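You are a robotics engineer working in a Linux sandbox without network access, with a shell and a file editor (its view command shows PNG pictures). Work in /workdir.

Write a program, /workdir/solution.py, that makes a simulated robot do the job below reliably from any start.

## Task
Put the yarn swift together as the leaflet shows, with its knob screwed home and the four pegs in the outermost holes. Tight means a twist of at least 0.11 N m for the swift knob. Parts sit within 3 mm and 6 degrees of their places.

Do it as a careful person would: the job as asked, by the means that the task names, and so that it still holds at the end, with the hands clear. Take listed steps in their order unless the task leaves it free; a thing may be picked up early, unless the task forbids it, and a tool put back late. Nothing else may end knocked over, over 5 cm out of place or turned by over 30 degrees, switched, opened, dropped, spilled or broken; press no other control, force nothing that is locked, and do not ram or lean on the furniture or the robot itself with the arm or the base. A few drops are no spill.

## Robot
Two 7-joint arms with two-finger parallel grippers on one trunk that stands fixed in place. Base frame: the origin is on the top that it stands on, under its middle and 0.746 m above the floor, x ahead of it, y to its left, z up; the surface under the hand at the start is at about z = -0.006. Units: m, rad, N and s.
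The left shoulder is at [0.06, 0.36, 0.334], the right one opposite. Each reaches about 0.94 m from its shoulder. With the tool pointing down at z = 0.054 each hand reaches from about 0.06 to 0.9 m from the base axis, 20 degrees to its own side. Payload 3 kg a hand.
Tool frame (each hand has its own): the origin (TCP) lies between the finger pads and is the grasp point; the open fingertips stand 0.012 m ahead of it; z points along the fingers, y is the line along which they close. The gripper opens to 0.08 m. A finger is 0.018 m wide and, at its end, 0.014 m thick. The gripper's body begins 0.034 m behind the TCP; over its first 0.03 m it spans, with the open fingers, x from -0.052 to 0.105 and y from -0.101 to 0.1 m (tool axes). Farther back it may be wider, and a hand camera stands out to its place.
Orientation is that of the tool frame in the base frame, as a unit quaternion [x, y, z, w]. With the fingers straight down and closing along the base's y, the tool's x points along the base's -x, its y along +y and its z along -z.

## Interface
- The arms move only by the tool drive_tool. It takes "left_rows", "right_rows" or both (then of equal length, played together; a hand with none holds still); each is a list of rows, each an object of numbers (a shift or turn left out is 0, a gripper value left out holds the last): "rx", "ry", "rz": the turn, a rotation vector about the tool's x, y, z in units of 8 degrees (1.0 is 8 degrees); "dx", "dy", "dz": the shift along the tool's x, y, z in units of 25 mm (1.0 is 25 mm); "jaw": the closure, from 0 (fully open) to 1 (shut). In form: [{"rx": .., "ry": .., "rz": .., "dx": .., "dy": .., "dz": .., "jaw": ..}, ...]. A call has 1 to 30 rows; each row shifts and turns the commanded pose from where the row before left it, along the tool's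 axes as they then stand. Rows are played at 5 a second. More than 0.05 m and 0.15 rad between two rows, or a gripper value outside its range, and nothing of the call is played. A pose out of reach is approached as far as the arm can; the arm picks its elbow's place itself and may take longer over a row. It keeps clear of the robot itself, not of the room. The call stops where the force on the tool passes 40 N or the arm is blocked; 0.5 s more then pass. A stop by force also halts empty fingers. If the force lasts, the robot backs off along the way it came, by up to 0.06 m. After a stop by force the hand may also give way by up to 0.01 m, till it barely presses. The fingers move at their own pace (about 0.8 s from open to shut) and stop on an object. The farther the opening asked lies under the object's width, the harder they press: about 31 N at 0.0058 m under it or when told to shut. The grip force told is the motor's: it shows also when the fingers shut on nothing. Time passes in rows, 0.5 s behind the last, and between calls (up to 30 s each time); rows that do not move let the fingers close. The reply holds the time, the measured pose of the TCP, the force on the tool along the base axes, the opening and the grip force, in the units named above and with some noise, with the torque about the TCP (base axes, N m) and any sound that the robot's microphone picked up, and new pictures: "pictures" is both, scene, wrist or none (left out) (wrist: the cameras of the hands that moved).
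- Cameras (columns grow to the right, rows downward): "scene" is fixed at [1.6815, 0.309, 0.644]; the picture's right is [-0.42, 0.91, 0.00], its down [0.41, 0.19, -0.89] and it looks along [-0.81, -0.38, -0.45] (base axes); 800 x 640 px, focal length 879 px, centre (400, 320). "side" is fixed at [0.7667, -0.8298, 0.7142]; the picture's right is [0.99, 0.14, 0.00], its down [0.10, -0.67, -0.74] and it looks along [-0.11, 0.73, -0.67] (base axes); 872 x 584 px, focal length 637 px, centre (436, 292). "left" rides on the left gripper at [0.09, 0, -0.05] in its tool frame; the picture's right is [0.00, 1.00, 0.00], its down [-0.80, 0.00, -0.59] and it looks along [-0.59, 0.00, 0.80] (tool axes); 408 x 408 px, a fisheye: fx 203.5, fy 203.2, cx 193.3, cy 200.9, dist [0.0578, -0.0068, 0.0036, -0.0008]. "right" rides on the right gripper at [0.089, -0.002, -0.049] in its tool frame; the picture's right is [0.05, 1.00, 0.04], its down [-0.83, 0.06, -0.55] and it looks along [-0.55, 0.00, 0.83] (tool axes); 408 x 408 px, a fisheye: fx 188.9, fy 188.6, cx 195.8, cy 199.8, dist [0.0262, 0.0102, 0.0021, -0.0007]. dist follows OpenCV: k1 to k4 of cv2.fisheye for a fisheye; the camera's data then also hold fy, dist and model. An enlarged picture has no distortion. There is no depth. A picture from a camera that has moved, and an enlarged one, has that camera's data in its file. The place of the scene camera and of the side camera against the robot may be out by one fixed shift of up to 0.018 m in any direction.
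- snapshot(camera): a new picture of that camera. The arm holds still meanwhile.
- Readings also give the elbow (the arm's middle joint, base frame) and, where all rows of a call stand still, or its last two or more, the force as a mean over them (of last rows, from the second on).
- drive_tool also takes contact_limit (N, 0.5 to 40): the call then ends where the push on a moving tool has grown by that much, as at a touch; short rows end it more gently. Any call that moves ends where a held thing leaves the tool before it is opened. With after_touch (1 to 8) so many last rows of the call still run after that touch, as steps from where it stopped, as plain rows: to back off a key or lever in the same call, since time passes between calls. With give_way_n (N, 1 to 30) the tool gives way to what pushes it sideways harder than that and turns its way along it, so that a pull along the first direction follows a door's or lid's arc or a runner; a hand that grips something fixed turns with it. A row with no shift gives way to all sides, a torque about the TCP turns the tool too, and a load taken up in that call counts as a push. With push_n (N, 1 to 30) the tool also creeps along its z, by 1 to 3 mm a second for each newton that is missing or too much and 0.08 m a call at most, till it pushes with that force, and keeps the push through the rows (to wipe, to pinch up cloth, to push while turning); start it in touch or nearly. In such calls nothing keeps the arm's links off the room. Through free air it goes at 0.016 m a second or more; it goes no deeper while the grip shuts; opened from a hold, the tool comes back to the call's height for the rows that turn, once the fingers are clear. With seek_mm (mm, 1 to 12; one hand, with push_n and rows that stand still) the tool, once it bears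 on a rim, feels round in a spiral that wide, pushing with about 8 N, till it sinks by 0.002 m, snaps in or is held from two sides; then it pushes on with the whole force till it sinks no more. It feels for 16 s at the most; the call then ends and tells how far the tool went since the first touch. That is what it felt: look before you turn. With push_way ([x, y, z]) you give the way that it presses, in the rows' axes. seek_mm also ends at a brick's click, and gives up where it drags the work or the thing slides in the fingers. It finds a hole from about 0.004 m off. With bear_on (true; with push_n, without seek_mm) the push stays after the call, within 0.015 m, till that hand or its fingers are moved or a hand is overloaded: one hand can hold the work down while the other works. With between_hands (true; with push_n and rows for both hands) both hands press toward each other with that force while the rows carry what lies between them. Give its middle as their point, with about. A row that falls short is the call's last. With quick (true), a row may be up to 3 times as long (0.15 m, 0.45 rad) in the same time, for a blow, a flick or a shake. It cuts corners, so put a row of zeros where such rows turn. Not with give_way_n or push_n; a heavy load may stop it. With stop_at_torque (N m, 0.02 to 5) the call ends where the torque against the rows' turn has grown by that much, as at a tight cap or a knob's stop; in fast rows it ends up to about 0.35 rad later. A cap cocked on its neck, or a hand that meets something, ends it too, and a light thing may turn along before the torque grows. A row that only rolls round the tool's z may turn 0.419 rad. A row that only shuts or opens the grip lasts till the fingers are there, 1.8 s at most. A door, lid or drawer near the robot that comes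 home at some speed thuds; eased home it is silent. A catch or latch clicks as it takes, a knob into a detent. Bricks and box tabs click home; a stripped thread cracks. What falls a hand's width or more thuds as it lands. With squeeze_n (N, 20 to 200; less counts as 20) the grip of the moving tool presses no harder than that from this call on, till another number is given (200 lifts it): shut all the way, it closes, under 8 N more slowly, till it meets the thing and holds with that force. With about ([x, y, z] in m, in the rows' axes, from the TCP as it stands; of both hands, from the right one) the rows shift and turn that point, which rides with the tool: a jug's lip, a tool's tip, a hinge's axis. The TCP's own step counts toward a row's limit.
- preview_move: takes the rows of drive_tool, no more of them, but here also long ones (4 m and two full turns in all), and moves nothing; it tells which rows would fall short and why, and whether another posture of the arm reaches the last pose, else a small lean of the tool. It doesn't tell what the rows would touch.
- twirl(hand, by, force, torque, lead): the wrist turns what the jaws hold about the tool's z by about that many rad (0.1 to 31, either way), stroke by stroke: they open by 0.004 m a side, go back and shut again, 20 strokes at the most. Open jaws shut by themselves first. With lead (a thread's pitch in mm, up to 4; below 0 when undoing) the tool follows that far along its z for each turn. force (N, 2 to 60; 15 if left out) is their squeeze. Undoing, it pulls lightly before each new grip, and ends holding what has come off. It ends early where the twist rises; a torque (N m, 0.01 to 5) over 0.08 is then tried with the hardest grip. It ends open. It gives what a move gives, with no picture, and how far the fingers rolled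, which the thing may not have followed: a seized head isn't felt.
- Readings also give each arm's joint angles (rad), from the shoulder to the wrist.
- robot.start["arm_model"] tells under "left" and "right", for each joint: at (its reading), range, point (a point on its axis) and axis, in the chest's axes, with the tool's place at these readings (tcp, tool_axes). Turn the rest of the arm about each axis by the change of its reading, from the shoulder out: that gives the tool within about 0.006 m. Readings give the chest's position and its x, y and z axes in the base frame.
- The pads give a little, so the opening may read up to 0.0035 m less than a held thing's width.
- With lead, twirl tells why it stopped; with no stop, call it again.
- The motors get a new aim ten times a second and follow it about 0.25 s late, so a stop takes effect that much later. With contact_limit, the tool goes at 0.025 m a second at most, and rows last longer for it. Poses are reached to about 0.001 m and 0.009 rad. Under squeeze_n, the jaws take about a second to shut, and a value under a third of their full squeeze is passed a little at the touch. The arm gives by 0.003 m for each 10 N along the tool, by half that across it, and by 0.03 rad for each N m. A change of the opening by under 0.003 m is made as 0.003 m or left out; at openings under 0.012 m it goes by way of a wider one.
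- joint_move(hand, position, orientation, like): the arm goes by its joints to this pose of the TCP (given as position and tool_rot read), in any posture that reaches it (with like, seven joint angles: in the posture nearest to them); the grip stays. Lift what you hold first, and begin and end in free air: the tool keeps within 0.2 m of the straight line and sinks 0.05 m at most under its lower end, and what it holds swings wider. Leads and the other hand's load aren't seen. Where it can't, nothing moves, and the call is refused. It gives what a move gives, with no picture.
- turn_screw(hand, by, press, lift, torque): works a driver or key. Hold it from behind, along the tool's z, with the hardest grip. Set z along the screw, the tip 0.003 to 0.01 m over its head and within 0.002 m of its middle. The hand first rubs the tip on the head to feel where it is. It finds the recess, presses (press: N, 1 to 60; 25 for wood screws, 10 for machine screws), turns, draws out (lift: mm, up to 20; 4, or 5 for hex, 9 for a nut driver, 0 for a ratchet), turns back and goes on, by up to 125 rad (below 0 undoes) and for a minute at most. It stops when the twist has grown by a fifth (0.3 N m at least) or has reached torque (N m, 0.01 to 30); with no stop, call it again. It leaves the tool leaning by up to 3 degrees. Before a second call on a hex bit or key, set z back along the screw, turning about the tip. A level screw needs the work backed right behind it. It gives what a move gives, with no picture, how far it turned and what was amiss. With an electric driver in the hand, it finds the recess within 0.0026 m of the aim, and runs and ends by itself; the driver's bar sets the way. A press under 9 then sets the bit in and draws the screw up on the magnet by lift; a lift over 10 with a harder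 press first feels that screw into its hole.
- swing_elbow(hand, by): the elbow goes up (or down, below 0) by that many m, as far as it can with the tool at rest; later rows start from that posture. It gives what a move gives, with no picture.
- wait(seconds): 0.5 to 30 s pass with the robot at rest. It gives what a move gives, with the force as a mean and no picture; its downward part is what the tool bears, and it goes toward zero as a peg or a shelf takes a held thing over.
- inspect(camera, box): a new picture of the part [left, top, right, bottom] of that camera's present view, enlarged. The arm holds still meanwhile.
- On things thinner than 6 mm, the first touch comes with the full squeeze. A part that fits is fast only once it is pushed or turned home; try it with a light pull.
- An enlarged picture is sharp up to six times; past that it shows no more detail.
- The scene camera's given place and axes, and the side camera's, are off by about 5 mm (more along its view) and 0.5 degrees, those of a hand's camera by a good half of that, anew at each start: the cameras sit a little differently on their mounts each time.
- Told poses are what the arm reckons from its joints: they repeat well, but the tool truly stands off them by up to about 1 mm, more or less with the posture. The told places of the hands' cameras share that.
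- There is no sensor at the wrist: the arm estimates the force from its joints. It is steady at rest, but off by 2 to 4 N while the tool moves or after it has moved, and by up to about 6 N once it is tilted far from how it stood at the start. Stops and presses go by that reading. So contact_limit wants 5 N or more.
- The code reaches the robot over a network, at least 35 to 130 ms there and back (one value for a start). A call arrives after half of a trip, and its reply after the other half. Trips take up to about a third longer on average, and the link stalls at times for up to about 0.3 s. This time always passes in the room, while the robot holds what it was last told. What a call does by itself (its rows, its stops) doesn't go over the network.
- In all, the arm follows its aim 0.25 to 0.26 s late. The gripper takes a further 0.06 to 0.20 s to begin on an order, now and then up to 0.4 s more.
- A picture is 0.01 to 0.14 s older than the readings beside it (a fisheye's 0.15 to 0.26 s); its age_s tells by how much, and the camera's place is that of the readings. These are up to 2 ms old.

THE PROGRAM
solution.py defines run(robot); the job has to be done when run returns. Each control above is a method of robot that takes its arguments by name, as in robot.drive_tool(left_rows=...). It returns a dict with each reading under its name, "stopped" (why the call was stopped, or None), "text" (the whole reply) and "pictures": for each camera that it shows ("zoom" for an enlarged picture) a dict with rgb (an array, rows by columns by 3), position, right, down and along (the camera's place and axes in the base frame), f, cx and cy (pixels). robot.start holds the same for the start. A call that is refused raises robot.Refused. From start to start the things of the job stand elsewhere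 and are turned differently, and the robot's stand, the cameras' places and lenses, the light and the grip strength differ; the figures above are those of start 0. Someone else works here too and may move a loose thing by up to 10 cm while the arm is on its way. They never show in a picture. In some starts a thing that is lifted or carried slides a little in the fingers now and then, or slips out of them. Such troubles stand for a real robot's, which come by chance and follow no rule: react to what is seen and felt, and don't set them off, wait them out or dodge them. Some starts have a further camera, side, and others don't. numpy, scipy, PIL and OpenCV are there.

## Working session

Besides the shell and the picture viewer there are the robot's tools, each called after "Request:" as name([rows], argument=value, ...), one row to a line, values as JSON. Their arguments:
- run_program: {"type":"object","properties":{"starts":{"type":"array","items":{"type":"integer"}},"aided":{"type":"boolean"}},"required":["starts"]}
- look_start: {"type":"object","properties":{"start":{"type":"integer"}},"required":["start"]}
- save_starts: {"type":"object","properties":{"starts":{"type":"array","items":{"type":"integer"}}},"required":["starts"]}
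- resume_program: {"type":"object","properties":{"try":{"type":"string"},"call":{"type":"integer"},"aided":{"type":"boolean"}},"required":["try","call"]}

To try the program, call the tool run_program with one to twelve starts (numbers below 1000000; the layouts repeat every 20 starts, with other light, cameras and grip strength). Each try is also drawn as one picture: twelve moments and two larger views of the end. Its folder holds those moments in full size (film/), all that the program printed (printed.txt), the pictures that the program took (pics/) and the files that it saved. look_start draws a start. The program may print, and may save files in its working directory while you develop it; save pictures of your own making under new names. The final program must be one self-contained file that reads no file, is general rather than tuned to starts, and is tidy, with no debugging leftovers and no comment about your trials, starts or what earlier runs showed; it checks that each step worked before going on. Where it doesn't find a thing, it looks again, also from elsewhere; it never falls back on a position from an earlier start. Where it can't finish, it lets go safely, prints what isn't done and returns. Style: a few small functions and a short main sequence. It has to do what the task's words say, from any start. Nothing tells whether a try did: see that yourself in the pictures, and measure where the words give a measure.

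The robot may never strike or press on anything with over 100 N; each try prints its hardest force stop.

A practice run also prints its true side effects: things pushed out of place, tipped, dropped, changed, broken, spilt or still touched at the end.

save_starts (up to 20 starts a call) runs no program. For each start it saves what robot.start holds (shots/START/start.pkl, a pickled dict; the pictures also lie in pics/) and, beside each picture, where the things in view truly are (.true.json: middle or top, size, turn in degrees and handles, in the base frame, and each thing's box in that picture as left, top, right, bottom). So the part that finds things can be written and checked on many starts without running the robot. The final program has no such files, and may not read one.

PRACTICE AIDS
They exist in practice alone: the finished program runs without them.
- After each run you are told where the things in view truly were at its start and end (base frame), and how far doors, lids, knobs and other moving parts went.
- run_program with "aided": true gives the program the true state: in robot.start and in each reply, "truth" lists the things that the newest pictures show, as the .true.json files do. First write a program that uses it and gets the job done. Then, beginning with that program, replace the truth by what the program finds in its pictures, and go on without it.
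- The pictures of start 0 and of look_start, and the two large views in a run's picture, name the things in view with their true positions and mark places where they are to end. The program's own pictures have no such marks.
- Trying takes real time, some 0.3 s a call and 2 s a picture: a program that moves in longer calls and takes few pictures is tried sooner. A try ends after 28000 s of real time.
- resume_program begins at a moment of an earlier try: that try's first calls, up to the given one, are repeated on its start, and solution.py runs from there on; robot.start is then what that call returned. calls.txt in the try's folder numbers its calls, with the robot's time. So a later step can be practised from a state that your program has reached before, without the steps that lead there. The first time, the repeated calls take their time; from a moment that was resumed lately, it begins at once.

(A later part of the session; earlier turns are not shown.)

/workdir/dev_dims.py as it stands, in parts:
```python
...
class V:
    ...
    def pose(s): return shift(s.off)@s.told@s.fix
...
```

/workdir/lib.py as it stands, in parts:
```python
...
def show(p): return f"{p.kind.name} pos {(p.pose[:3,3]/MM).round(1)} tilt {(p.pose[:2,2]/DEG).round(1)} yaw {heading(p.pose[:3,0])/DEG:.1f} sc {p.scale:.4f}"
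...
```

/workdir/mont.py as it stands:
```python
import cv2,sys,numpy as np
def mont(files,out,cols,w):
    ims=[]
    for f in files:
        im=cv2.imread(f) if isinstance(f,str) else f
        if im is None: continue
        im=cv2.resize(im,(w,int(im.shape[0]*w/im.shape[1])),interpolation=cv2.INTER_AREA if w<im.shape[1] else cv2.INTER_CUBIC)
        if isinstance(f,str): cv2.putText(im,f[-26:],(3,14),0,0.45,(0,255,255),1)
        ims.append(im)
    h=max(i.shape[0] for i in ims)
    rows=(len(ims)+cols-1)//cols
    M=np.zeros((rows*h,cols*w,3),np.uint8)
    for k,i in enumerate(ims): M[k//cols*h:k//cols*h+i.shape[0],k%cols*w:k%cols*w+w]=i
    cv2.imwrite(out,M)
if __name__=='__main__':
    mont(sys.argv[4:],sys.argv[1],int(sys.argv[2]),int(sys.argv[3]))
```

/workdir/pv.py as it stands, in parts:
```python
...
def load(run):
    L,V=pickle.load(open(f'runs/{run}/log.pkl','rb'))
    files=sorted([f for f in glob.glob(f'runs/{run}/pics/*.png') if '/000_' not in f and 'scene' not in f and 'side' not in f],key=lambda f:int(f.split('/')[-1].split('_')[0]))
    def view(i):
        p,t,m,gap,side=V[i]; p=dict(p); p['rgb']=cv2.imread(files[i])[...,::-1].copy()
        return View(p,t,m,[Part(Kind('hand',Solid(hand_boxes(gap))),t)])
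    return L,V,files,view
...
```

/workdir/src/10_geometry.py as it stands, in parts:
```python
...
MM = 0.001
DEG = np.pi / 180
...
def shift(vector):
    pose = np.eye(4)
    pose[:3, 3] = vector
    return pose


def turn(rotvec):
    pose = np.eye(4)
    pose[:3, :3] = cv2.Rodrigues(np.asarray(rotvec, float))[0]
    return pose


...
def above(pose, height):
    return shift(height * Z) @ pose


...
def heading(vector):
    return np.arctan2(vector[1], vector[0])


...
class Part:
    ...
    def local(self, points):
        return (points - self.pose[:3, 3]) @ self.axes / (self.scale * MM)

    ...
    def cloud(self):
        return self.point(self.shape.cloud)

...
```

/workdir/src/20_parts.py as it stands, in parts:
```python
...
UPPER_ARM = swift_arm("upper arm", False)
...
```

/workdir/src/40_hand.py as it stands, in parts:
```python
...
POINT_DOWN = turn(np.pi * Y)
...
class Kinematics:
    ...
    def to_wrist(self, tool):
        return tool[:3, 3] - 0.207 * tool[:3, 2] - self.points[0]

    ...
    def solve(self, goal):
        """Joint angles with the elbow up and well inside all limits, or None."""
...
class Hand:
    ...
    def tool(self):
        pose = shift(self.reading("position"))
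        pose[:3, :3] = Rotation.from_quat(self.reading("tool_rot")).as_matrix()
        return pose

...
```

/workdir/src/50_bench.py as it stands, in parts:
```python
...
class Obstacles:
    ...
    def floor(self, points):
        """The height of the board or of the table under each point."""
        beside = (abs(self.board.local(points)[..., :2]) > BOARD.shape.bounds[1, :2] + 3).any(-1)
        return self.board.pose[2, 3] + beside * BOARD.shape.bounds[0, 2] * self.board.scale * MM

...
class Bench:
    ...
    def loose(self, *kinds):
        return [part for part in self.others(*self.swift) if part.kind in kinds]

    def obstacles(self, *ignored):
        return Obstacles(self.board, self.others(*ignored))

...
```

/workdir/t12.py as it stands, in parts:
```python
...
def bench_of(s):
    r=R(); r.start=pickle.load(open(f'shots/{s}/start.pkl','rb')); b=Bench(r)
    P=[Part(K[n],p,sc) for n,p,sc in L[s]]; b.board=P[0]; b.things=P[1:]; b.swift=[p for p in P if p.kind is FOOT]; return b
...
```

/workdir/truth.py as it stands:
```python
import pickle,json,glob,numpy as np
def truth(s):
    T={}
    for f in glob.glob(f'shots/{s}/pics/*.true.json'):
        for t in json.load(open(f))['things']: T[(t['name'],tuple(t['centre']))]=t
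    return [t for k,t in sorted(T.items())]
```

```bash
cd /workdir && cat src/90_job.py; cat tail_log.py tail_dev.py build.py ed.py
```

```text
# ---------------------------------------------------------------- the job

TIGHT = 0.15


def is_seated(part, seat):
    error = inv(pose_of(seat)) @ part.pose
    if part.kind is KNOB:
        return norm(error[:2, 3]) < 5 * MM and abs(error[2, 3]) < 12 * MM
    twist = wrap(heading(error[:3, 0]), np.pi) if part.kind in BARS else 0
    return (norm(error[:2, 3]) < 2.7 * MM and -3 * MM < error[2, 3] < 2.3 * MM
            and error[2, 2] > np.cos(4 * DEG) and abs(twist) < 4 * DEG)


def make_way(bench):
    """Move the parts that would be under the swift or out of reach when their turn comes."""
    for part in sorted(bench.loose(*STACK, PEG), key=lambda part: not bench.holder(part)):
        if bench.holder(part) and part.kind is bench.due:
            return
        if bench.holder(part) or not is_handy(bench, part, part.pose):
            if spot := spot_aside(bench, part):
                transfer(bench, part, spot)


def mount_next(bench):
    """Put the part that is due into its seat, or else to where it is easier to take."""
    def effort(part, seat):
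        return 0 if is_stuck(part, seat) else plan_transfer(bench.hands, part, seat, bench.obstacles(part)).cost

    kind, seats = bench.due, open_seats(bench, bench.due)
    parts = [hand.load for hand in bench.hands if hand.load] or bench.loose(kind)
    for seat in sorted(seats, key=lambda seat: not any(is_stuck(part, seat) for part in parts)):
        part = min(parts, key=lambda part: effort(part, seat))
        if part.kind is kind and (is_seated(part, seat) or transfer(bench, part, seat)):
            if not is_seated(part, seat):
                raise Trouble(f"the {kind.name} does not sit right")
            return bench.swift.append(part)
    spot = spot_aside(bench, parts[0])
    if not spot and parts[0].kind in BARS and not bench.holder(parts[0]):
        draw_nearer(bench, parts[0])
        take_stock(bench)
    elif not spot or not transfer(bench, parts[0], spot):
        raise Trouble(f"no hand can bring the {kind.name} to its place")


def twist_knob(hand):
    """Turn the knob on a little, bearing down so that the feet stay; the twist that it took."""
    hand.set_gap(0)
    hand.play([{}] * 6 + [{"rz": 0.5 / 8}] * 10, push_n=5)
    hand.rest()
    loaded = hand.reading("moment")[2]
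    hand.set_gap(hand.gap + 0.012)
    hand.aim = hand.tool
    return loaded - hand.reading("moment")[2]


def screw_home(bench):
    """Run the knob down its thread, then tighten it until the twist has twice read high enough."""
    foot, knob = bench.mounted(FOOT, KNOB)
    plan = approach(bench, knob, seat_of(bench, KNOB))
    if plan is NO_PLAN:
        raise Trouble("the knob cannot be reached")
    hand = plan.hand
    reach_for(knob, plan)
    for _ in range(10):
        at_seat = hand.twirl(10)
        hand.rest()
        if not measure_swift(bench, hand, knob, 2 * MM, TWIRLED):
            raise Trouble("the knob is not where it was")
        if at_seat and foot.local(knob.pose[:3, 3])[2] < KNOB_HOME + 2:
            break
        hand.drive(shift((knob.pose @ plan.grip - hand.aim)[:3, 3]) @ hand.aim)
    else:
        raise Trouble("the knob does not run down its thread")
    twists = []
    while sum(twist >= TIGHT for twist in twists) < 2:
        if len(twists) == 24:
            raise Trouble("the knob does not get tight")
        twists.append(twist_knob(hand))
    bench.tight = True
    let_go(hand, STANDOFF)
    measure_swift(bench, hand, foot)


def check_result(bench):
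    """See from above that the knob and all pegs are still in their places."""
    middle = bench.swift[0].centre
    hand = bench.nearest_hand(middle)
    go_to_view(bench, hand, middle, 0.3)
    for part in bench.mounted(KNOB, PEG):
        if not is_seen(bench, part, hand.look_at(part)):
            raise Trouble(f"a {part.kind.name} has left its place")


def assemble(bench, attempt):
    if not bench.swift:
        get_bearings(bench, 0.4 * np.sin(2 * attempt))
    take_stock(bench)
    for _ in range(25):
        if bench.due is PEG and not bench.tight:
            screw_home(bench)
        if not bench.loose(bench.due):
            return check_result(bench)
        if bench.due in (CROSS, LOWER_ARM):
            make_way(bench)
        mount_next(bench)
    raise Trouble(f"the {bench.due.name} gets no nearer to its place")


def back_off(bench):
    """Draw the hands up from the work, leaving behind anything but a known load."""
    for hand in bench.hands:
        hand.rest()
        with suppress(Trouble):
            if hand.load:
                check_load(bench, hand)
        if hand.aim[2, 3] < 0.2:
            if not hand.load:
                hand.set_gap(hand.gap + 0.012)
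            hand.drive(above(hand.aim, 0.11), 0.06)


def finish(bench):
    """Put back what is still held, or else set it down below, and take the hands away."""
    for hand in bench.hands:
        with suppress(Trouble):
            if hand.load:
                transfer(bench, hand.load, Seat(hand.source))
        with suppress(Trouble):
            bench.park(hand)
        if hand.load:
            hand.drive(above(hand.aim, -hand.aim[2, 3]), 0.025, contact_limit=TOUCH)
            let_go(hand, 0.25)


def run(robot):
    bench = Bench(robot)
    for attempt in range(12):
        try:
            assemble(bench, attempt)
            print("The swift is assembled, with its knob tight and four pegs in the outer holes.")
            break
        except Trouble as trouble:
            print(f"Looking again, as {trouble}.")
            back_off(bench)
    else:
        undone = [kind.name for kind in STACK[max(len(bench.swift), 1):]]
        undone += ["tightening"] * (not bench.tight) + ["peg"] * (4 - len(bench.mounted(PEG)))
        print("Not done:", ", ".join(undone or ["the last check"]))
    finish(bench)
import pickle as _pickle, time as _time
np.set_printoptions(suppress=True,linewidth=200)
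LOG=[]; _NV=[0]
def _show(p): return f"{p.kind.name} {(p.pose[:3,3]/MM).round(1)} tilt {(p.pose[:2,2]/DEG).round(1)} yaw {heading(p.pose[:3,0])/DEG:.1f}"
def _delta(a,b): return f"d {((b[:3,3]-a[:3,3])/MM).round(2)} r {(rotvec_of(b@inv(a))/DEG).round(2)}"
_measure=measure; _best_fit=best_fit; _last=[None]
def best_fit(fits):
    _last[0]=_best_fit(fits); return _last[0]
def measure(bench,part,views,*a,**k):
    before=part.pose; ok=_measure(bench,part,views,*a,**k); f=_last[0]
    print(f'  #{len(LOG)} measure {ok} {f.support:.2f}',_show(f.part),_delta(before,f.part.pose))
    LOG.append(dict(kind=part.kind.name,scale=part.scale,before=before,after=f.part.pose,support=f.support,args=a,views=[v.number for v in views],others=[(o.kind.name,o.pose,o.scale) for o in bench.others(part)]))
    return ok
_look=Hand.look; VIEWS=[]
def look(self,*a,**k):
    v=_look(self,*a,**k); v.number=len(VIEWS)
    VIEWS.append(({k:x for k,x in v.picture.items() if k!='rgb'},v.tool,v.mount,self.gap,self.side)); return v
Hand.look=look
_drive=Hand.drive
def drive(self,goal,*a,**k):
    ok=_drive(self,goal,*a,**k)
    print(f"  t{self.reply['time_s']} drive {self.side} {ok} {(goal[:3,3]/MM).round()} {_delta(goal,self.tool)} F {self.reading('wrist_force')} gap {self.gap/MM:.1f} {self.reply['stopped'] or ''} {self.reply.get('sound') or ''}")
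    return ok
Hand.drive=drive
_jump=Hand.jump
def jump(self,goal):
    _jump(self,goal)
    print(f"  t{self.reply['time_s']} jump {self.side} {(goal[:3,3]/MM).round()} yaw {heading(-goal[:3,0])/DEG:.0f} lean {np.arccos(min(1,-goal[2,2]))/DEG:.0f} gap {self.gap/MM:.1f} dq {abs(self.arm.solve(goal)-self.reading('joint angles')).max():.2f}")
Hand.jump=jump
_set_gap=Hand.set_gap
def set_gap(self,g,*a,**k):
    _set_gap(self,g,*a,**k); print(f"  t{self.reply['time_s']} gap {g/MM:.1f} -> {self.gap/MM:.1f} grip {self.reading('grasp_force')} F {self.reading('wrist_force')} {self.reply['stopped'] or ''}")
Hand.set_gap=set_gap
def dump():
    _pickle.dump((LOG,VIEWS),open('log.pkl','wb')); print('\n'*3000)
import traceback as _tb
def _wrap(name,fmt):
    f=globals()[name]
    def g(*a,**k):
        t=_time.process_time(); print('>>',name,*[x.kind.name if isinstance(x,Part) else x.name for x in a if isinstance(x,(Part,Kind))])
        r=f(*a,**k)
        if fmt: print('<<',name,fmt(r,*a),f'cpu {_time.process_time()-t:.1f}')
        return r
    globals()[name]=g
_pl=lambda r,*a: 'NO_PLAN' if r is NO_PLAN else f'{r.hand.side} {r.cost:.1f} {(r.grip[:3,3]/MM).round()} pitch {np.arccos(-r.grip[2,2].clip(-1,1))/DEG:.0f}'
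for _n,_f in dict(approach=_pl,take_stock=None,find_workplace=lambda r,*a:_show(r)+f' {r.scale:.3f}',calibrate_on_foot=lambda r,b,h,f:f'{_last[0].support:.2f} {_delta(np.eye(4),_last[0].correction)} {_show(f)} {f.scale:.4f}',
    locate_board=lambda r,b,v:f'{_last[0].support:.2f} '+_show(b.board),spot_aside=lambda r,*a:r and (r.place[:3,3]/MM).round(),transfer=lambda r,b,p,s:f'{r} {_show(p)} off {(inv(pose_of(s))@p.pose)[:3,3].round(4)/MM}',
    draw_nearer=None,press_home=lambda r,b,h,s:f'{_last[0].support:.2f} {_show(_last[0].part)} off {(inv(_last[0].part.pose@s.place)@h.load.pose)[:3,3].round(4)/MM}',find_on_swift=lambda r,*a:r and _show(r),twist_knob=lambda r,*a:round(r,2),screw_home=None,check_result=None,find_fallen=lambda r,*a:r and _show(r),
    search=lambda r,*a:' | '.join(f'{f.support:.2f} {_show(f.part)}' for f in r[:2]),find_leaflet=lambda r,*a:f'{r.support:.2f} {_show(r.part)}').items(): _wrap(_n,_f)
_twirl=Hand.twirl
def twirl(self,*a):
    r=_twirl(self,*a); print(f"  t{self.reply['time_s']} twirl {r} rolled {self.reply.get('fingers rolled')} strokes {self.reply.get('strokes')} {self.reply['stopped']}"); return r
Hand.twirl=twirl
def wiggle_past(h,s,l,m,_f=wiggle_past):
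    print(f'  ledge {l/MM:.0f} miss {m}'); return _f(h,s,l,m)
def follow(self,poses,_f=Hand.follow,**k):
    r=_f(self,poses,**k)
    if k.get('contact_limit')==10: print(f"  t{self.reply['time_s']} press {r} {_delta(poses[-1],self.tool)} F {self.reading('wrist_force')} {self.reply['stopped'] or ''}")
    return r
Hand.follow=follow
def is_seen(bench,part,views,_f=is_seen):
    r=_f(bench,part,views); print('  seen',r,part.kind.name,round(fit(part,views,bench.others(part),1.5*MM,1.5*DEG).support,2)); return r
def _truth(robot):
    for t in robot.snapshot(camera='scene').get('truth',[]): print('TRUTH',t['name'],t['centre'],t.get('yaw'),t.get('tilt'))
def back_off(bench,_f=back_off):
    _f(bench); _truth(bench.robot)
_run=run
def run(robot):
    try: _run(robot)
    except Exception: print('CRASH'); _tb.print_exc(file=__import__('sys').stdout)
    _truth(robot); print('CPU',_time.process_time()); dump()
import glob,sys
def source(): return ''.join(open(f).read() for f in sorted(glob.glob('/workdir/src/*.py')))
if __name__=='__main__':
    s=source()
    for t in sys.argv[1:]: s+='\n\n'+open(t).read()
    open('/workdir/solution.py','w').write(s)
    compile(s,'solution.py','exec'); print(len(s.splitlines()),'lines')
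def sub(f,a,b,n=1):
    s=open(f).read(); assert s.count(a)>=1,(f,a); assert n==0 or s.count(a)==1,('many',f,a); open(f,'w').write(s.replace(a,b))
def between(f,a,b,new):
    s=open(f).read(); i=s.index(a); j=s.index(b,i+1) if b else len(s); open(f,'w').write(s[:i]+new+s[j:])
```

```bash
cd /workdir && cat t12.py lib.py t13.py; ls shots | tr '\n' ' '; ls runs | tail -20
```

```text
from lib import *
L=pickle.load(open('layouts.pkl','rb'))
K={k.name:k for k in (FOOT,CROSS,SPACER,LOWER_ARM,UPPER_ARM,RING,KNOB,PEG,RACK,BOARD,LEAFLET)}
class R: pass
def bench_of(s):
    r=R(); r.start=pickle.load(open(f'shots/{s}/start.pkl','rb')); b=Bench(r)
    P=[Part(K[n],p,sc) for n,p,sc in L[s]]; b.board=P[0]; b.things=P[1:]; b.swift=[p for p in P if p.kind is FOOT]; return b
def transfer(b,part,seat):
    plan=plan_transfer(b.hands,part,seat,b.obstacles(part))
    if plan is NO_PLAN: out.append(part.kind.name[:2]+' NONE'); return False
    out.append(f"{part.kind.name[:2] if seat.anchors else '>'+part.kind.name[:2].upper()} {plan.hand.side[0]}{plan.cost:.1f}")
    part.pose=pose_of(seat); return True
import lib; lib.transfer=transfer
if __name__=='__main__':
  for s in map(int,sys.argv[1:]):
    b=bench_of(s); out=[]; t=time.time()
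    b.board.pose[2,3]=b.swift[0].pose[2,3]
    for p in b.things[2:]: p.pose=shift((b.obstacles().floor(p.cloud)-p.cloud[:,2]).max(initial=0)*Z)@p.pose
    try:
        for k in STACK[1:]:
            if k in (CROSS,LOWER_ARM): make_way(b)
            if b.loose(k): mount(b,k)
        while b.loose(PEG): mount(b,PEG)
    except Trouble as e: out.append(str(e))
    print(s,'|'.join(out),round(time.time()-t),flush=True)
import glob,pickle,time,sys
for _f in sorted(glob.glob('/workdir/src/*.py')): exec(compile(open(_f).read(),_f,'exec'))
from mont import mont
from truth import truth
np.set_printoptions(suppress=True,linewidth=200)
def draw(parts,view,k=2,camera=None,im=None,col=(255,255,0),others=()):
    if im is None: im=cv2.resize(view.picture['rgb'][...,::-1],None,fx=k,fy=k,interpolation=cv2.INTER_CUBIC)
    camera=view.camera if camera is None else camera
    for part in parts:
        P=part.point(part.shape.points[part.outline(camera[:3,3],[*view.blockers,*others])])
        uv,ok=project(view.picture,camera,P)
        for u in uv[ok]: cv2.circle(im,tuple((((u+.5)*k-.5)*16).astype(int).tolist()),20,col,-1,cv2.LINE_AA,4)
    return im
KINDS={'spindle foot':FOOT,'cross foot':CROSS,'turned spacer':SPACER,'nylon ring':RING,'swift knob':KNOB,'skein peg':PEG}
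def true_part(t,scale):
    k=KINDS.get(t['name'])
    if t['name']=='swift arm': k=LOWER_ARM if t['tilt']<90 else UPPER_ARM
    if k is None: return None
    return Part(k,shift(t['centre'])@turn(Z*t['yaw']*DEG)@shift(-k.shape.bounds.mean(0)*scale*MM),scale)
def true_parts(T):
    sc=[t['size'][0]/0.8 for t in T if 'board' in t['name']][0]
    return [p for p in (true_part(t,sc) for t in T) if p]
def show(p): return f"{p.kind.name} pos {(p.pose[:3,3]/MM).round(1)} tilt {(p.pose[:2,2]/DEG).round(1)} yaw {heading(p.pose[:3,0])/DEG:.1f} sc {p.scale:.4f}"
def load_survey(s):
    d=pickle.load(open(sorted(glob.glob(f'runs/01[01]_start{s}/survey.pkl'))[-1],'rb'))
    mk=lambda p,t,m,side: View(p,t,m,[Part(Kind('hand',Solid(hand_boxes(0.08))),t)])
    return [mk(*v) for v in d['views']],[mk(*v) for v in d['whole']],d['board'],d['start']
from t12 import *
for s,k in ((1,UPPER_ARM),(17,CROSS)):
    b=bench_of(s); b.board.pose[2,3]=b.swift[0].pose[2,3]
    for p in b.things[2:]: p.pose=shift((b.obstacles().floor(p.cloud)-p.cloud[:,2]).max(initial=0)*Z)@p.pose
    p=b.loose(k)[0]; ob=b.obstacles(p); H=holds(p); print(k.name,len(H),show(p),show(b.swift[0]))
    for c,h in H:
        line=''
        for nm,q in (('take',p),('put',p.at(pose_of(seat_of(b,k))))):
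            for a in (0,np.pi):
                t=q.pose@turn(a*Z)@h; line+=f" {nm} {ob.hand_room(t,jaw_gap(p))/MM:4.1f} "+''.join(x.side[0] if x.arm.solve(t) is not None else '-' for x in b.hands)+f" {min(norm(x.arm.to_wrist(t)) for x in b.hands):.3f}"
        if abs(h[0,3])>0.08 or k is CROSS: print('  ',round(c,1),round(h[0,3]/MM),round(np.arcsin(h[0,2])/DEG),line)
0 1 10 1001 1017 11 12 13 14 15 16 17 18 19 2 20 21 22 24 3 33 37 4 41 5 500013 57 6 7 77777 8 9 011_start41
012_start16
013_start16
014_start16
015_start16
016_start16
017_start16
018_start16
019_start1
019_start14
019_start17
019_start4
020_start14
021_start14
022_start14
023_start14
024_start1
025_start1
025_start14
025_start4
```

```bash
cd /workdir && cat > t14.py <<'E'
from t12 import *
print(sorted(L))
for s in (1,21,41,1001):
    if s not in L: continue
    b=bench_of(s); b.board.pose[2,3]=b.swift[0].pose[2,3]
    for p in b.things[2:]: p.pose=shift((b.obstacles().floor(p.cloud)-p.cloud[:,2]).max(initial=0)*Z)@p.pose
    p=b.loose(UPPER_ARM)[0]; ob=b.obstacles(p); print(s,show(p),[h.shoulder for h in b.hands])
    for q in b.things: print('   ',show(q), (p.local(q.centre)).round())
    for x in (-130,-90,-50,-32,32,50,90,130):
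        line=f'{x:5d} '
        for roll in (0,8,12,16,20,25):
            best=(9,None)
            for pitch in range(-45,46,15):
              for sg in (-1,1):
                t=p.pose@shift(np.array([x,0,15.5+35*np.sin(roll*DEG)])*MM)@turn(sg*roll*DEG*X)@turn(pitch*DEG*Y)@POINT_DOWN
                for h in b.hands:
                    d=norm(h.arm.to_wrist(t))
                    if d<best[0]: best=(d,h.side[0],pitch,any(h.arm.solve(t@turn(a*Z)) is not None for a in (0,np.pi)))
            line+=f' r{roll}: {best[0]:.3f} {best[1]} {best[2]:3d} {"OK" if best[3] else "--"} |'
        print(line)
E
python t14.py
```

```text
[0, 1, 2, 3, 4, 5, 6, 7, 8, 9, 10, 11, 12, 13, 14, 15, 16, 17, 18, 19]
1 upper arm pos [907.5 101.    0.3] tilt [-0.3 -0.3] yaw 89.6 sc 0.9850 [array([ 0.0601, -0.3599,  0.334 ]), array([0.0601, 0.3601, 0.334 ])]
    leaflet pos [ 489.8 -119.7   -7.1] tilt [-28.6   1.3] yaw 87.7 sc 1.0000 [-224.  500.  130.]
    peg rack pos [709.3 176.9   0.1] tilt [0. 0.] yaw 78.0 sc 0.9850 [ 76. 202.  10.]
    spindle foot pos [733.7 -96.4  -0.4] tilt [-0.4  0. ] yaw 78.2 sc 0.9850 [-201.  175.   52.]
    cross foot pos [ 527.  -369.8   -1. ] tilt [-0.4 -0.7] yaw -103.0 sc 0.9850 [-481.  383.   16.]
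    lower arm pos [ 824.  -385.1   -0.1] tilt [-0.3  0.2] yaw -103.2 sc 0.9850 [-494.   81.   12.]
    upper arm pos [907.5 101.    0.3] tilt [-0.3 -0.3] yaw 89.6 sc 0.9850 [-0.  0.  9.]
    spacer pos [ 753.8 -308.2   -0.1] tilt [-0.1  0.1] yaw 78.0 sc 0.9850 [-416.  153.   23.]
    ring pos [ 706.8 -355.7   -0.1] tilt [-2.   0.6] yaw 78.0 sc 0.9850 [-465.  200.    7.]
    knob pos [808.8 -23.3  -0.2] tilt [ 1.1 -0.4] yaw 83.4 sc 0.9850 [-127.   99.   12.]
    peg pos [671.2 111.7  -0.1] tilt [ 0. -0.] yaw 78.0 sc 0.9850 [  9. 240.  50.]
    peg pos [715.  199.1   1.2] tilt [-0.3  0.3] yaw 78.0 sc 0.9850 [ 99. 196.  50.]
    peg pos [706.  155.4   1.3] tilt [-0.3  0.4] yaw 78.0 sc 0.9850 [ 54. 205.  51.]
    peg pos [702.2 249.   -0.6] tilt [-1.1 -0.7] yaw 78.0 sc 0.9850 [148. 210.  49.]
 -130  r0: 0.881 r -45 -- | r8: 0.861 r -45 -- | r12: 0.850 r -30 -- | r16: 0.838 r -30 -- | r20: 0.827 r -30 -- | r25: 0.814 r -30 -- |
  -90  r0: 0.888 l  45 -- | r8: 0.868 l  45 -- | r12: 0.857 l  30 -- | r16: 0.845 l  30 -- | r20: 0.834 l  30 -- | r25: 0.821 l  30 -- |
  -50  r0: 0.880 l  45 -- | r8: 0.858 l  30 -- | r12: 0.846 l  30 -- | r16: 0.835 l  30 -- | r20: 0.824 l  30 -- | r25: 0.810 l  30 -- |
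  -32  r0: 0.877 l  45 -- | r8: 0.854 l  30 -- | r12: 0.842 l  30 -- | r16: 0.831 l  30 -- | r20: 0.819 l  30 -- | r25: 0.806 l  30 -- |
   32  r0: 0.867 l  30 -- | r8: 0.843 l  30 -- | r12: 0.831 l  30 -- | r16: 0.819 l  30 -- | r20: 0.806 l  15 -- | r25: 0.791 l  15 -- |
   50  r0: 0.865 l  30 -- | r8: 0.840 l  30 -- | r12: 0.828 l  30 -- | r16: 0.815 l  15 -- | r20: 0.803 l  15 -- | r25: 0.788 l  15 -- |
   90  r0: 0.861 l  30 -- | r8: 0.836 l  15 -- | r12: 0.822 l  15 -- | r16: 0.809 l  15 -- | r20: 0.796 l  15 -- | r25: 0.781 l  15 OK |
  130  r0: 0.859 l  15 -- | r8: 0.831 l  15 -- | r12: 0.818 l  15 -- | r16: 0.804 l  15 -- | r20: 0.792 l  15 OK | r25: 0.776 l  15 OK |
```

```bash
cd /workdir && grep -n -B22 -A14 'no clear way' runs/025_start4/printed.txt | cut -c1-220; grep -c . runs/025_start4/calls.txt; grep -n twist_knob runs/025_start*/printed.txt | grep '<<'
```

```text
300-<< twist_knob 0.14 cpu 0.0
301->> twist_knob
302-  t665.0 gap 0.0 -> 30.7 grip 43.7 F [-0.1 -0.9 -0.6] 
303-  t671.3 gap 42.7 -> 42.9 grip 0.0 F [-0.9 -0.8 -0.1] 
304-<< twist_knob 0.13 cpu 0.0
305->> twist_knob
306-  t672.7 gap 0.0 -> 30.7 grip 43.4 F [-1.  -0.6  0. ] 
307-  t679.0 gap 42.7 -> 42.9 grip 0.1 F [-0.3 -0.6 -0.4] 
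308-<< twist_knob 0.09 cpu 0.0
309->> twist_knob
310-  t680.1 gap 0.0 -> 30.7 grip 44.3 F [-0.3 -0.6 -0.5] 
311-  t686.4 gap 43.1 -> 42.9 grip 0.0 F [ 0.5 -1.6 -0.7] 
312-<< twist_knob 0.32 cpu 0.0
313->> twist_knob
314-  t687.8 gap 0.0 -> 30.7 grip 43.2 F [ 0.5 -1.6 -0.6] 
315-  t694.0 gap 43.1 -> 43.3 grip 0.1 F [0.6 0.  0.1] 
316-<< twist_knob 0.37 cpu 0.0
317-  t695.0 gap 55.3 -> 55.1 grip 0.0 F [0.6 0.  0.1] 
318-  t696.6 drive left True [631. -67. 173.] d [ 0.2  0.6 -2.8] r [ 0.    0.   -0.41] F [-0.2 -1.  -1.1] gap 55.1  
319-  #53 measure True 0.81 spindle foot [629.7 -63.5  -0.6] tilt [-0.  0.] yaw -125.3 d [ 0.65  1.15 -0.28] r [ 0.03  0.04 -2.6 ]
320->> transfer peg
321->> approach peg
322:Looking again, as there is no clear way for the left hand.
323-  t703.0 gap 67.1 -> 67.3 grip 0.0 F [-0.4 -1.1 -1. ] 
324-  t705.5 drive left True [631. -67. 283.] d [-1.12  0.16 -2.4 ] r [ 0.    0.   -0.41] F [ 0.5  0.  -1.2] gap 67.3  
325-TRUTH cross foot [0.63, -0.063, 0.011] -34.0 0
326-TRUTH turned spacer [0.631, -0.063, 0.042] -84.0 0
327-TRUTH swift arm [0.63, -0.064, 0.07] -125.0 0
328-TRUTH swift arm [0.63, -0.064, 0.07] -35.0 180
329-TRUTH nylon ring [0.63, -0.064, 0.082] -150.0 0
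330-TRUTH skein peg [0.661, 0.14, 0.049] 146.0 0
331-TRUTH skein peg [0.662, 0.188, 0.047] -46.0 0
332-TRUTH skein peg [0.705, 0.214, 0.049] -74.0 0
333-TRUTH skein peg [0.727, 0.251, 0.049] 60.0 0
334-TRUTH swift knob [0.63, -0.063, 0.098] -167.0 0
335-TRUTH spindle foot [0.63, -0.063, 0.048] 55.0 0
336-TRUTH green project board [0.659, -0.081, 0.004] 60.0 0
585
runs/025_start14/printed.txt:397:<< twist_knob 0.1 cpu 0.0
runs/025_start14/printed.txt:401:<< twist_knob 0.12 cpu 0.0
runs/025_start14/printed.txt:405:<< twist_knob 0.14 cpu 0.0
runs/025_start14/printed.txt:409:<< twist_knob 0.15 cpu 0.0
runs/025_start14/printed.txt:413:<< twist_knob 0.21 cpu 0.0
runs/025_start4/printed.txt:296:<< twist_knob 0.09 cpu 0.0
runs/025_start4/printed.txt:300:<< twist_knob 0.14 cpu 0.0
runs/025_start4/printed.txt:304:<< twist_knob 0.13 cpu 0.0
runs/025_start4/printed.txt:308:<< twist_knob 0.09 cpu 0.0
runs/025_start4/printed.txt:312:<< twist_knob 0.32 cpu 0.0
runs/025_start4/printed.txt:316:<< twist_knob 0.37 cpu 0.0
```

```bash
cd /workdir && ls runs/025_start4; grep -n -E ' (6[0-9][0-9])\.[0-9] ' runs/025_start4/calls.txt | head -80 | cut -c1-200; sed -n 270,298p runs/025_start4/printed.txt | cut -c1-200
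```

```text
calls.txt
film
film.png
log.pkl
pics
printed.txt
solution.py
354:354 632.2 s twirl
355:355 633.3 s wait
356:356 633.4 s inspect
357:357 634.2 s drive_tool
358:358 647.5 s twirl
359:359 648.6 s wait
360:360 648.7 s inspect
361:361 649.9 s drive_tool
362:362 653.7 s drive_tool
363:363 654.8 s wait
364:364 656.2 s drive_tool
365:365 657.3 s drive_tool
366:366 661.1 s drive_tool
367:367 662.2 s wait
368:368 663.6 s drive_tool
369:369 665.0 s drive_tool
370:370 668.8 s drive_tool
371:371 669.9 s wait
372:372 671.3 s drive_tool
373:373 672.7 s drive_tool
374:374 676.5 s drive_tool
375:375 677.6 s wait
376:376 679.0 s drive_tool
377:377 680.1 s drive_tool
378:378 683.9 s drive_tool
379:379 685.0 s wait
380:380 686.4 s drive_tool
381:381 687.8 s drive_tool
382:382 691.6 s drive_tool
383:383 692.7 s wait
384:384 694.0 s drive_tool
385:385 695.0 s drive_tool
386:386 696.6 s drive_tool
387:387 697.7 s wait
388:388 697.7 s inspect
389:389 697.8 s inspect
  #46 measure True 0.79 spindle foot [629.7 -63.9  -0.3] tilt [-0.1  0. ] yaw -122.7 d [-1.34  0.45  0.01] r [ 0.   -0.01 -2.46]
  #47 measure True 0.89 knob [629.6 -63.9  93.4] tilt [0.1 0.1] yaw 84.2 d [-1.17  1.37 -2.68] r [ 3.73 -1.89 -7.45]
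<< transfer True knob [629.6 -63.9  93.4] tilt [0.1 0.1] yaw 84.2 off [ 0.1 -0.1 -1.4] cpu 1.1
>> screw_home
>> approach knob
  t464.1 jump right [ 370. -540.  380.] yaw -0 lean 0 gap 60.3 dq 0.00
  t467.0 jump left [630. -64. 181.] yaw -96 lean 0 gap 46.2 dq 0.03
  #48 measure True 0.89 knob [629.9 -63.   92.5] tilt [-0.1  0.1] yaw 84.4 d [ 0.33  0.86 -0.92] r [ 0.01 -0.15  0.14]
<< approach left 1.5 [ 0.  0. 17.] pitch 0 cpu 0.6
  t469.0 gap 44.5 -> 46.2 grip 0.0 F [ 0.9 -0.3 -0.7] 
  t469.8 drive left True [630. -63. 160.] d [ 0.35 -0.01  0.8 ] r [0.03 0.35 0.05] F [-0.1 -0.4  0.5] gap 46.2  
  t472.6 drive left True [630. -63. 110.] d [-0.05  0.5   0.5 ] r [0.03 0.35 0.05] F [-0.4  0.3  0.8] gap 46.2  
  t532.0 twirl False rolled 10.001 strokes 7 None
  #49 measure True 0.85 knob [629.7 -63.1  90.2] tilt [-0. -0.] yaw 80.2 d [-0.18 -0.11 -2.35] r [ 0.11  0.07 -4.13]
  t534.0 drive left True [630. -63. 107.] d [ 0.31 -0.47 -0.24] r [0. 0. 0.] F [ 0.1  0.  -1. ] gap 48.1  
  t581.7 twirl False rolled 10.001 strokes 5 None
  #50 measure True 0.86 knob [629.5 -63.   88.1] tilt [ 0.1 -0. ] yaw 76.7 d [-0.24  0.1  -2.05] r [ 0.01  0.08 -3.51]
  t583.7 drive left True [629. -63. 105.] d [0.02 0.54 0.2 ] r [0. 0. 0.] F [ 0.5 -0.8 -0.2] gap 48.1  
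  t632.2 twirl False rolled 10.001 strokes 5 None
  #51 measure True 0.86 knob [629.4 -63.7  86.6] tilt [ 0. -0.] yaw 74.6 d [-0.03 -0.67 -1.53] r [ 0.   -0.03 -2.14]
  t634.2 drive left True [629. -64. 104.] d [-0.54 -0.2  -0.07] r [0.13 0.1  0.  ] F [ 0.4 -0.4 -0.1] gap 48.1  
  t647.5 twirl True rolled 0.209 strokes 2 the twist at the wrist rose to the torque asked for
  #52 measure True 0.89 knob [629.2 -63.7  86.4] tilt [ 0.  -0.1] yaw 81.3 d [-0.28 -0.02 -0.18] r [0.05 0.02 6.73]
>> twist_knob
  t649.9 gap 0.0 -> 30.7 grip 43.7 F [-0.3 -1.4  1.1] 
  t656.2 gap 42.7 -> 42.9 grip 0.0 F [-0.1  0.5  0.4] 
<< twist_knob 0.09 cpu 0.0
>> twist_knob
  t657.3 gap 0.0 -> 30.7 grip 43.6 F [-0.2  0.4  0.5] 
```

```bash
cd /workdir && cat > t15.py <<'E'
from t12 import *
LOG,VIEWS=pickle.load(open('runs/025_start4/log.pkl','rb'))
b=bench_of(4); h=b.hands[1]
print(h.arm.limits)
for n in (48,49,50,51,52,53):
    e=LOG[n]; tool=VIEWS[e['views'][0]][1]
    print(n,e['kind'],tool[:3,3].round(3),heading(tool[:3,0])/DEG,h.arm.solve(tool),h.arm.solve(above(tool,0.05)), h.arm.solve(tool@turn(0.3*Z)))
E
python t15.py
```

```text
[[-2.86234  2.86234]
 [-1.72788  1.72788]
 [-2.86234  2.86234]
 [ 0.10472  3.03687]
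 [-2.86234  2.86234]
 [-0.57596  3.12414]
 [-3.64774  2.07694]]
48 knob [ 0.63  -0.064  0.18 ] 84.41899032307606 [ 0.63882784  0.65670615  0.          1.50743572  0.00117657  0.97908776 -1.0302325 ] [ 0.63881202  0.59783009  0.          1.47154136  0.00110389  1.07385813 -1.03011858] [ 0.63884314  0.6567742   0.          1.50731951  0.00117654  0.97913591 -1.33021714]
49 knob [ 0.629 -0.064  0.108] 51.49130912179391 [ 0.64019815  0.76353668  0.          1.52444232 -0.00222172  0.85374885 -1.60143948] [ 0.64022556  0.68468807  0.          1.5217368  -0.00208966  0.93530289 -1.60163301] [ 0.64022682  0.76357195  0.          1.52437859 -0.00222169  0.85377735 -1.90141087]
50 knob [ 0.629 -0.063  0.105] 18.499174499326077 [ 0.64083839  0.76791976  0.          1.52452918 -0.00430655  0.85091743 -2.17523586] [ 0.64089175  0.6883597   0.          1.52305722 -0.00404227  0.931949   -2.17561281] [ 0.64087123  0.76791543  0.          1.52453723 -0.00430652  0.85091381 -2.47520303]
51 knob [ 0.629 -0.064  0.103] -14.26488033129737 [ 0.64154639  0.76995679  0.          1.52571548 -0.01010593  0.84532135 -2.7424983 ] [ 0.64167236  0.68993869  0.          1.52499453 -0.00946915  0.92605762 -2.74338801] [ 0.64157286  0.7699148   0.          1.52579214 -0.01010627  0.84528687 -3.04247134]
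52 knob [ 0.63  -0.064  0.103] -36.04606898641996 [ 0.64177238  0.77292014  0.          1.52107681 -0.01168648  0.84701574 -3.12140055] [ 0.64191751  0.69294509  0.          1.52046866 -0.01095246  0.92759519 -3.12242698] [ 0.64178967  0.77285954  0.          1.5211872  -0.01168702  0.84696607 -3.42138247]
53 spindle foot [ 0.631 -0.066  0.17 ] -65.82168342483305 None None None
```

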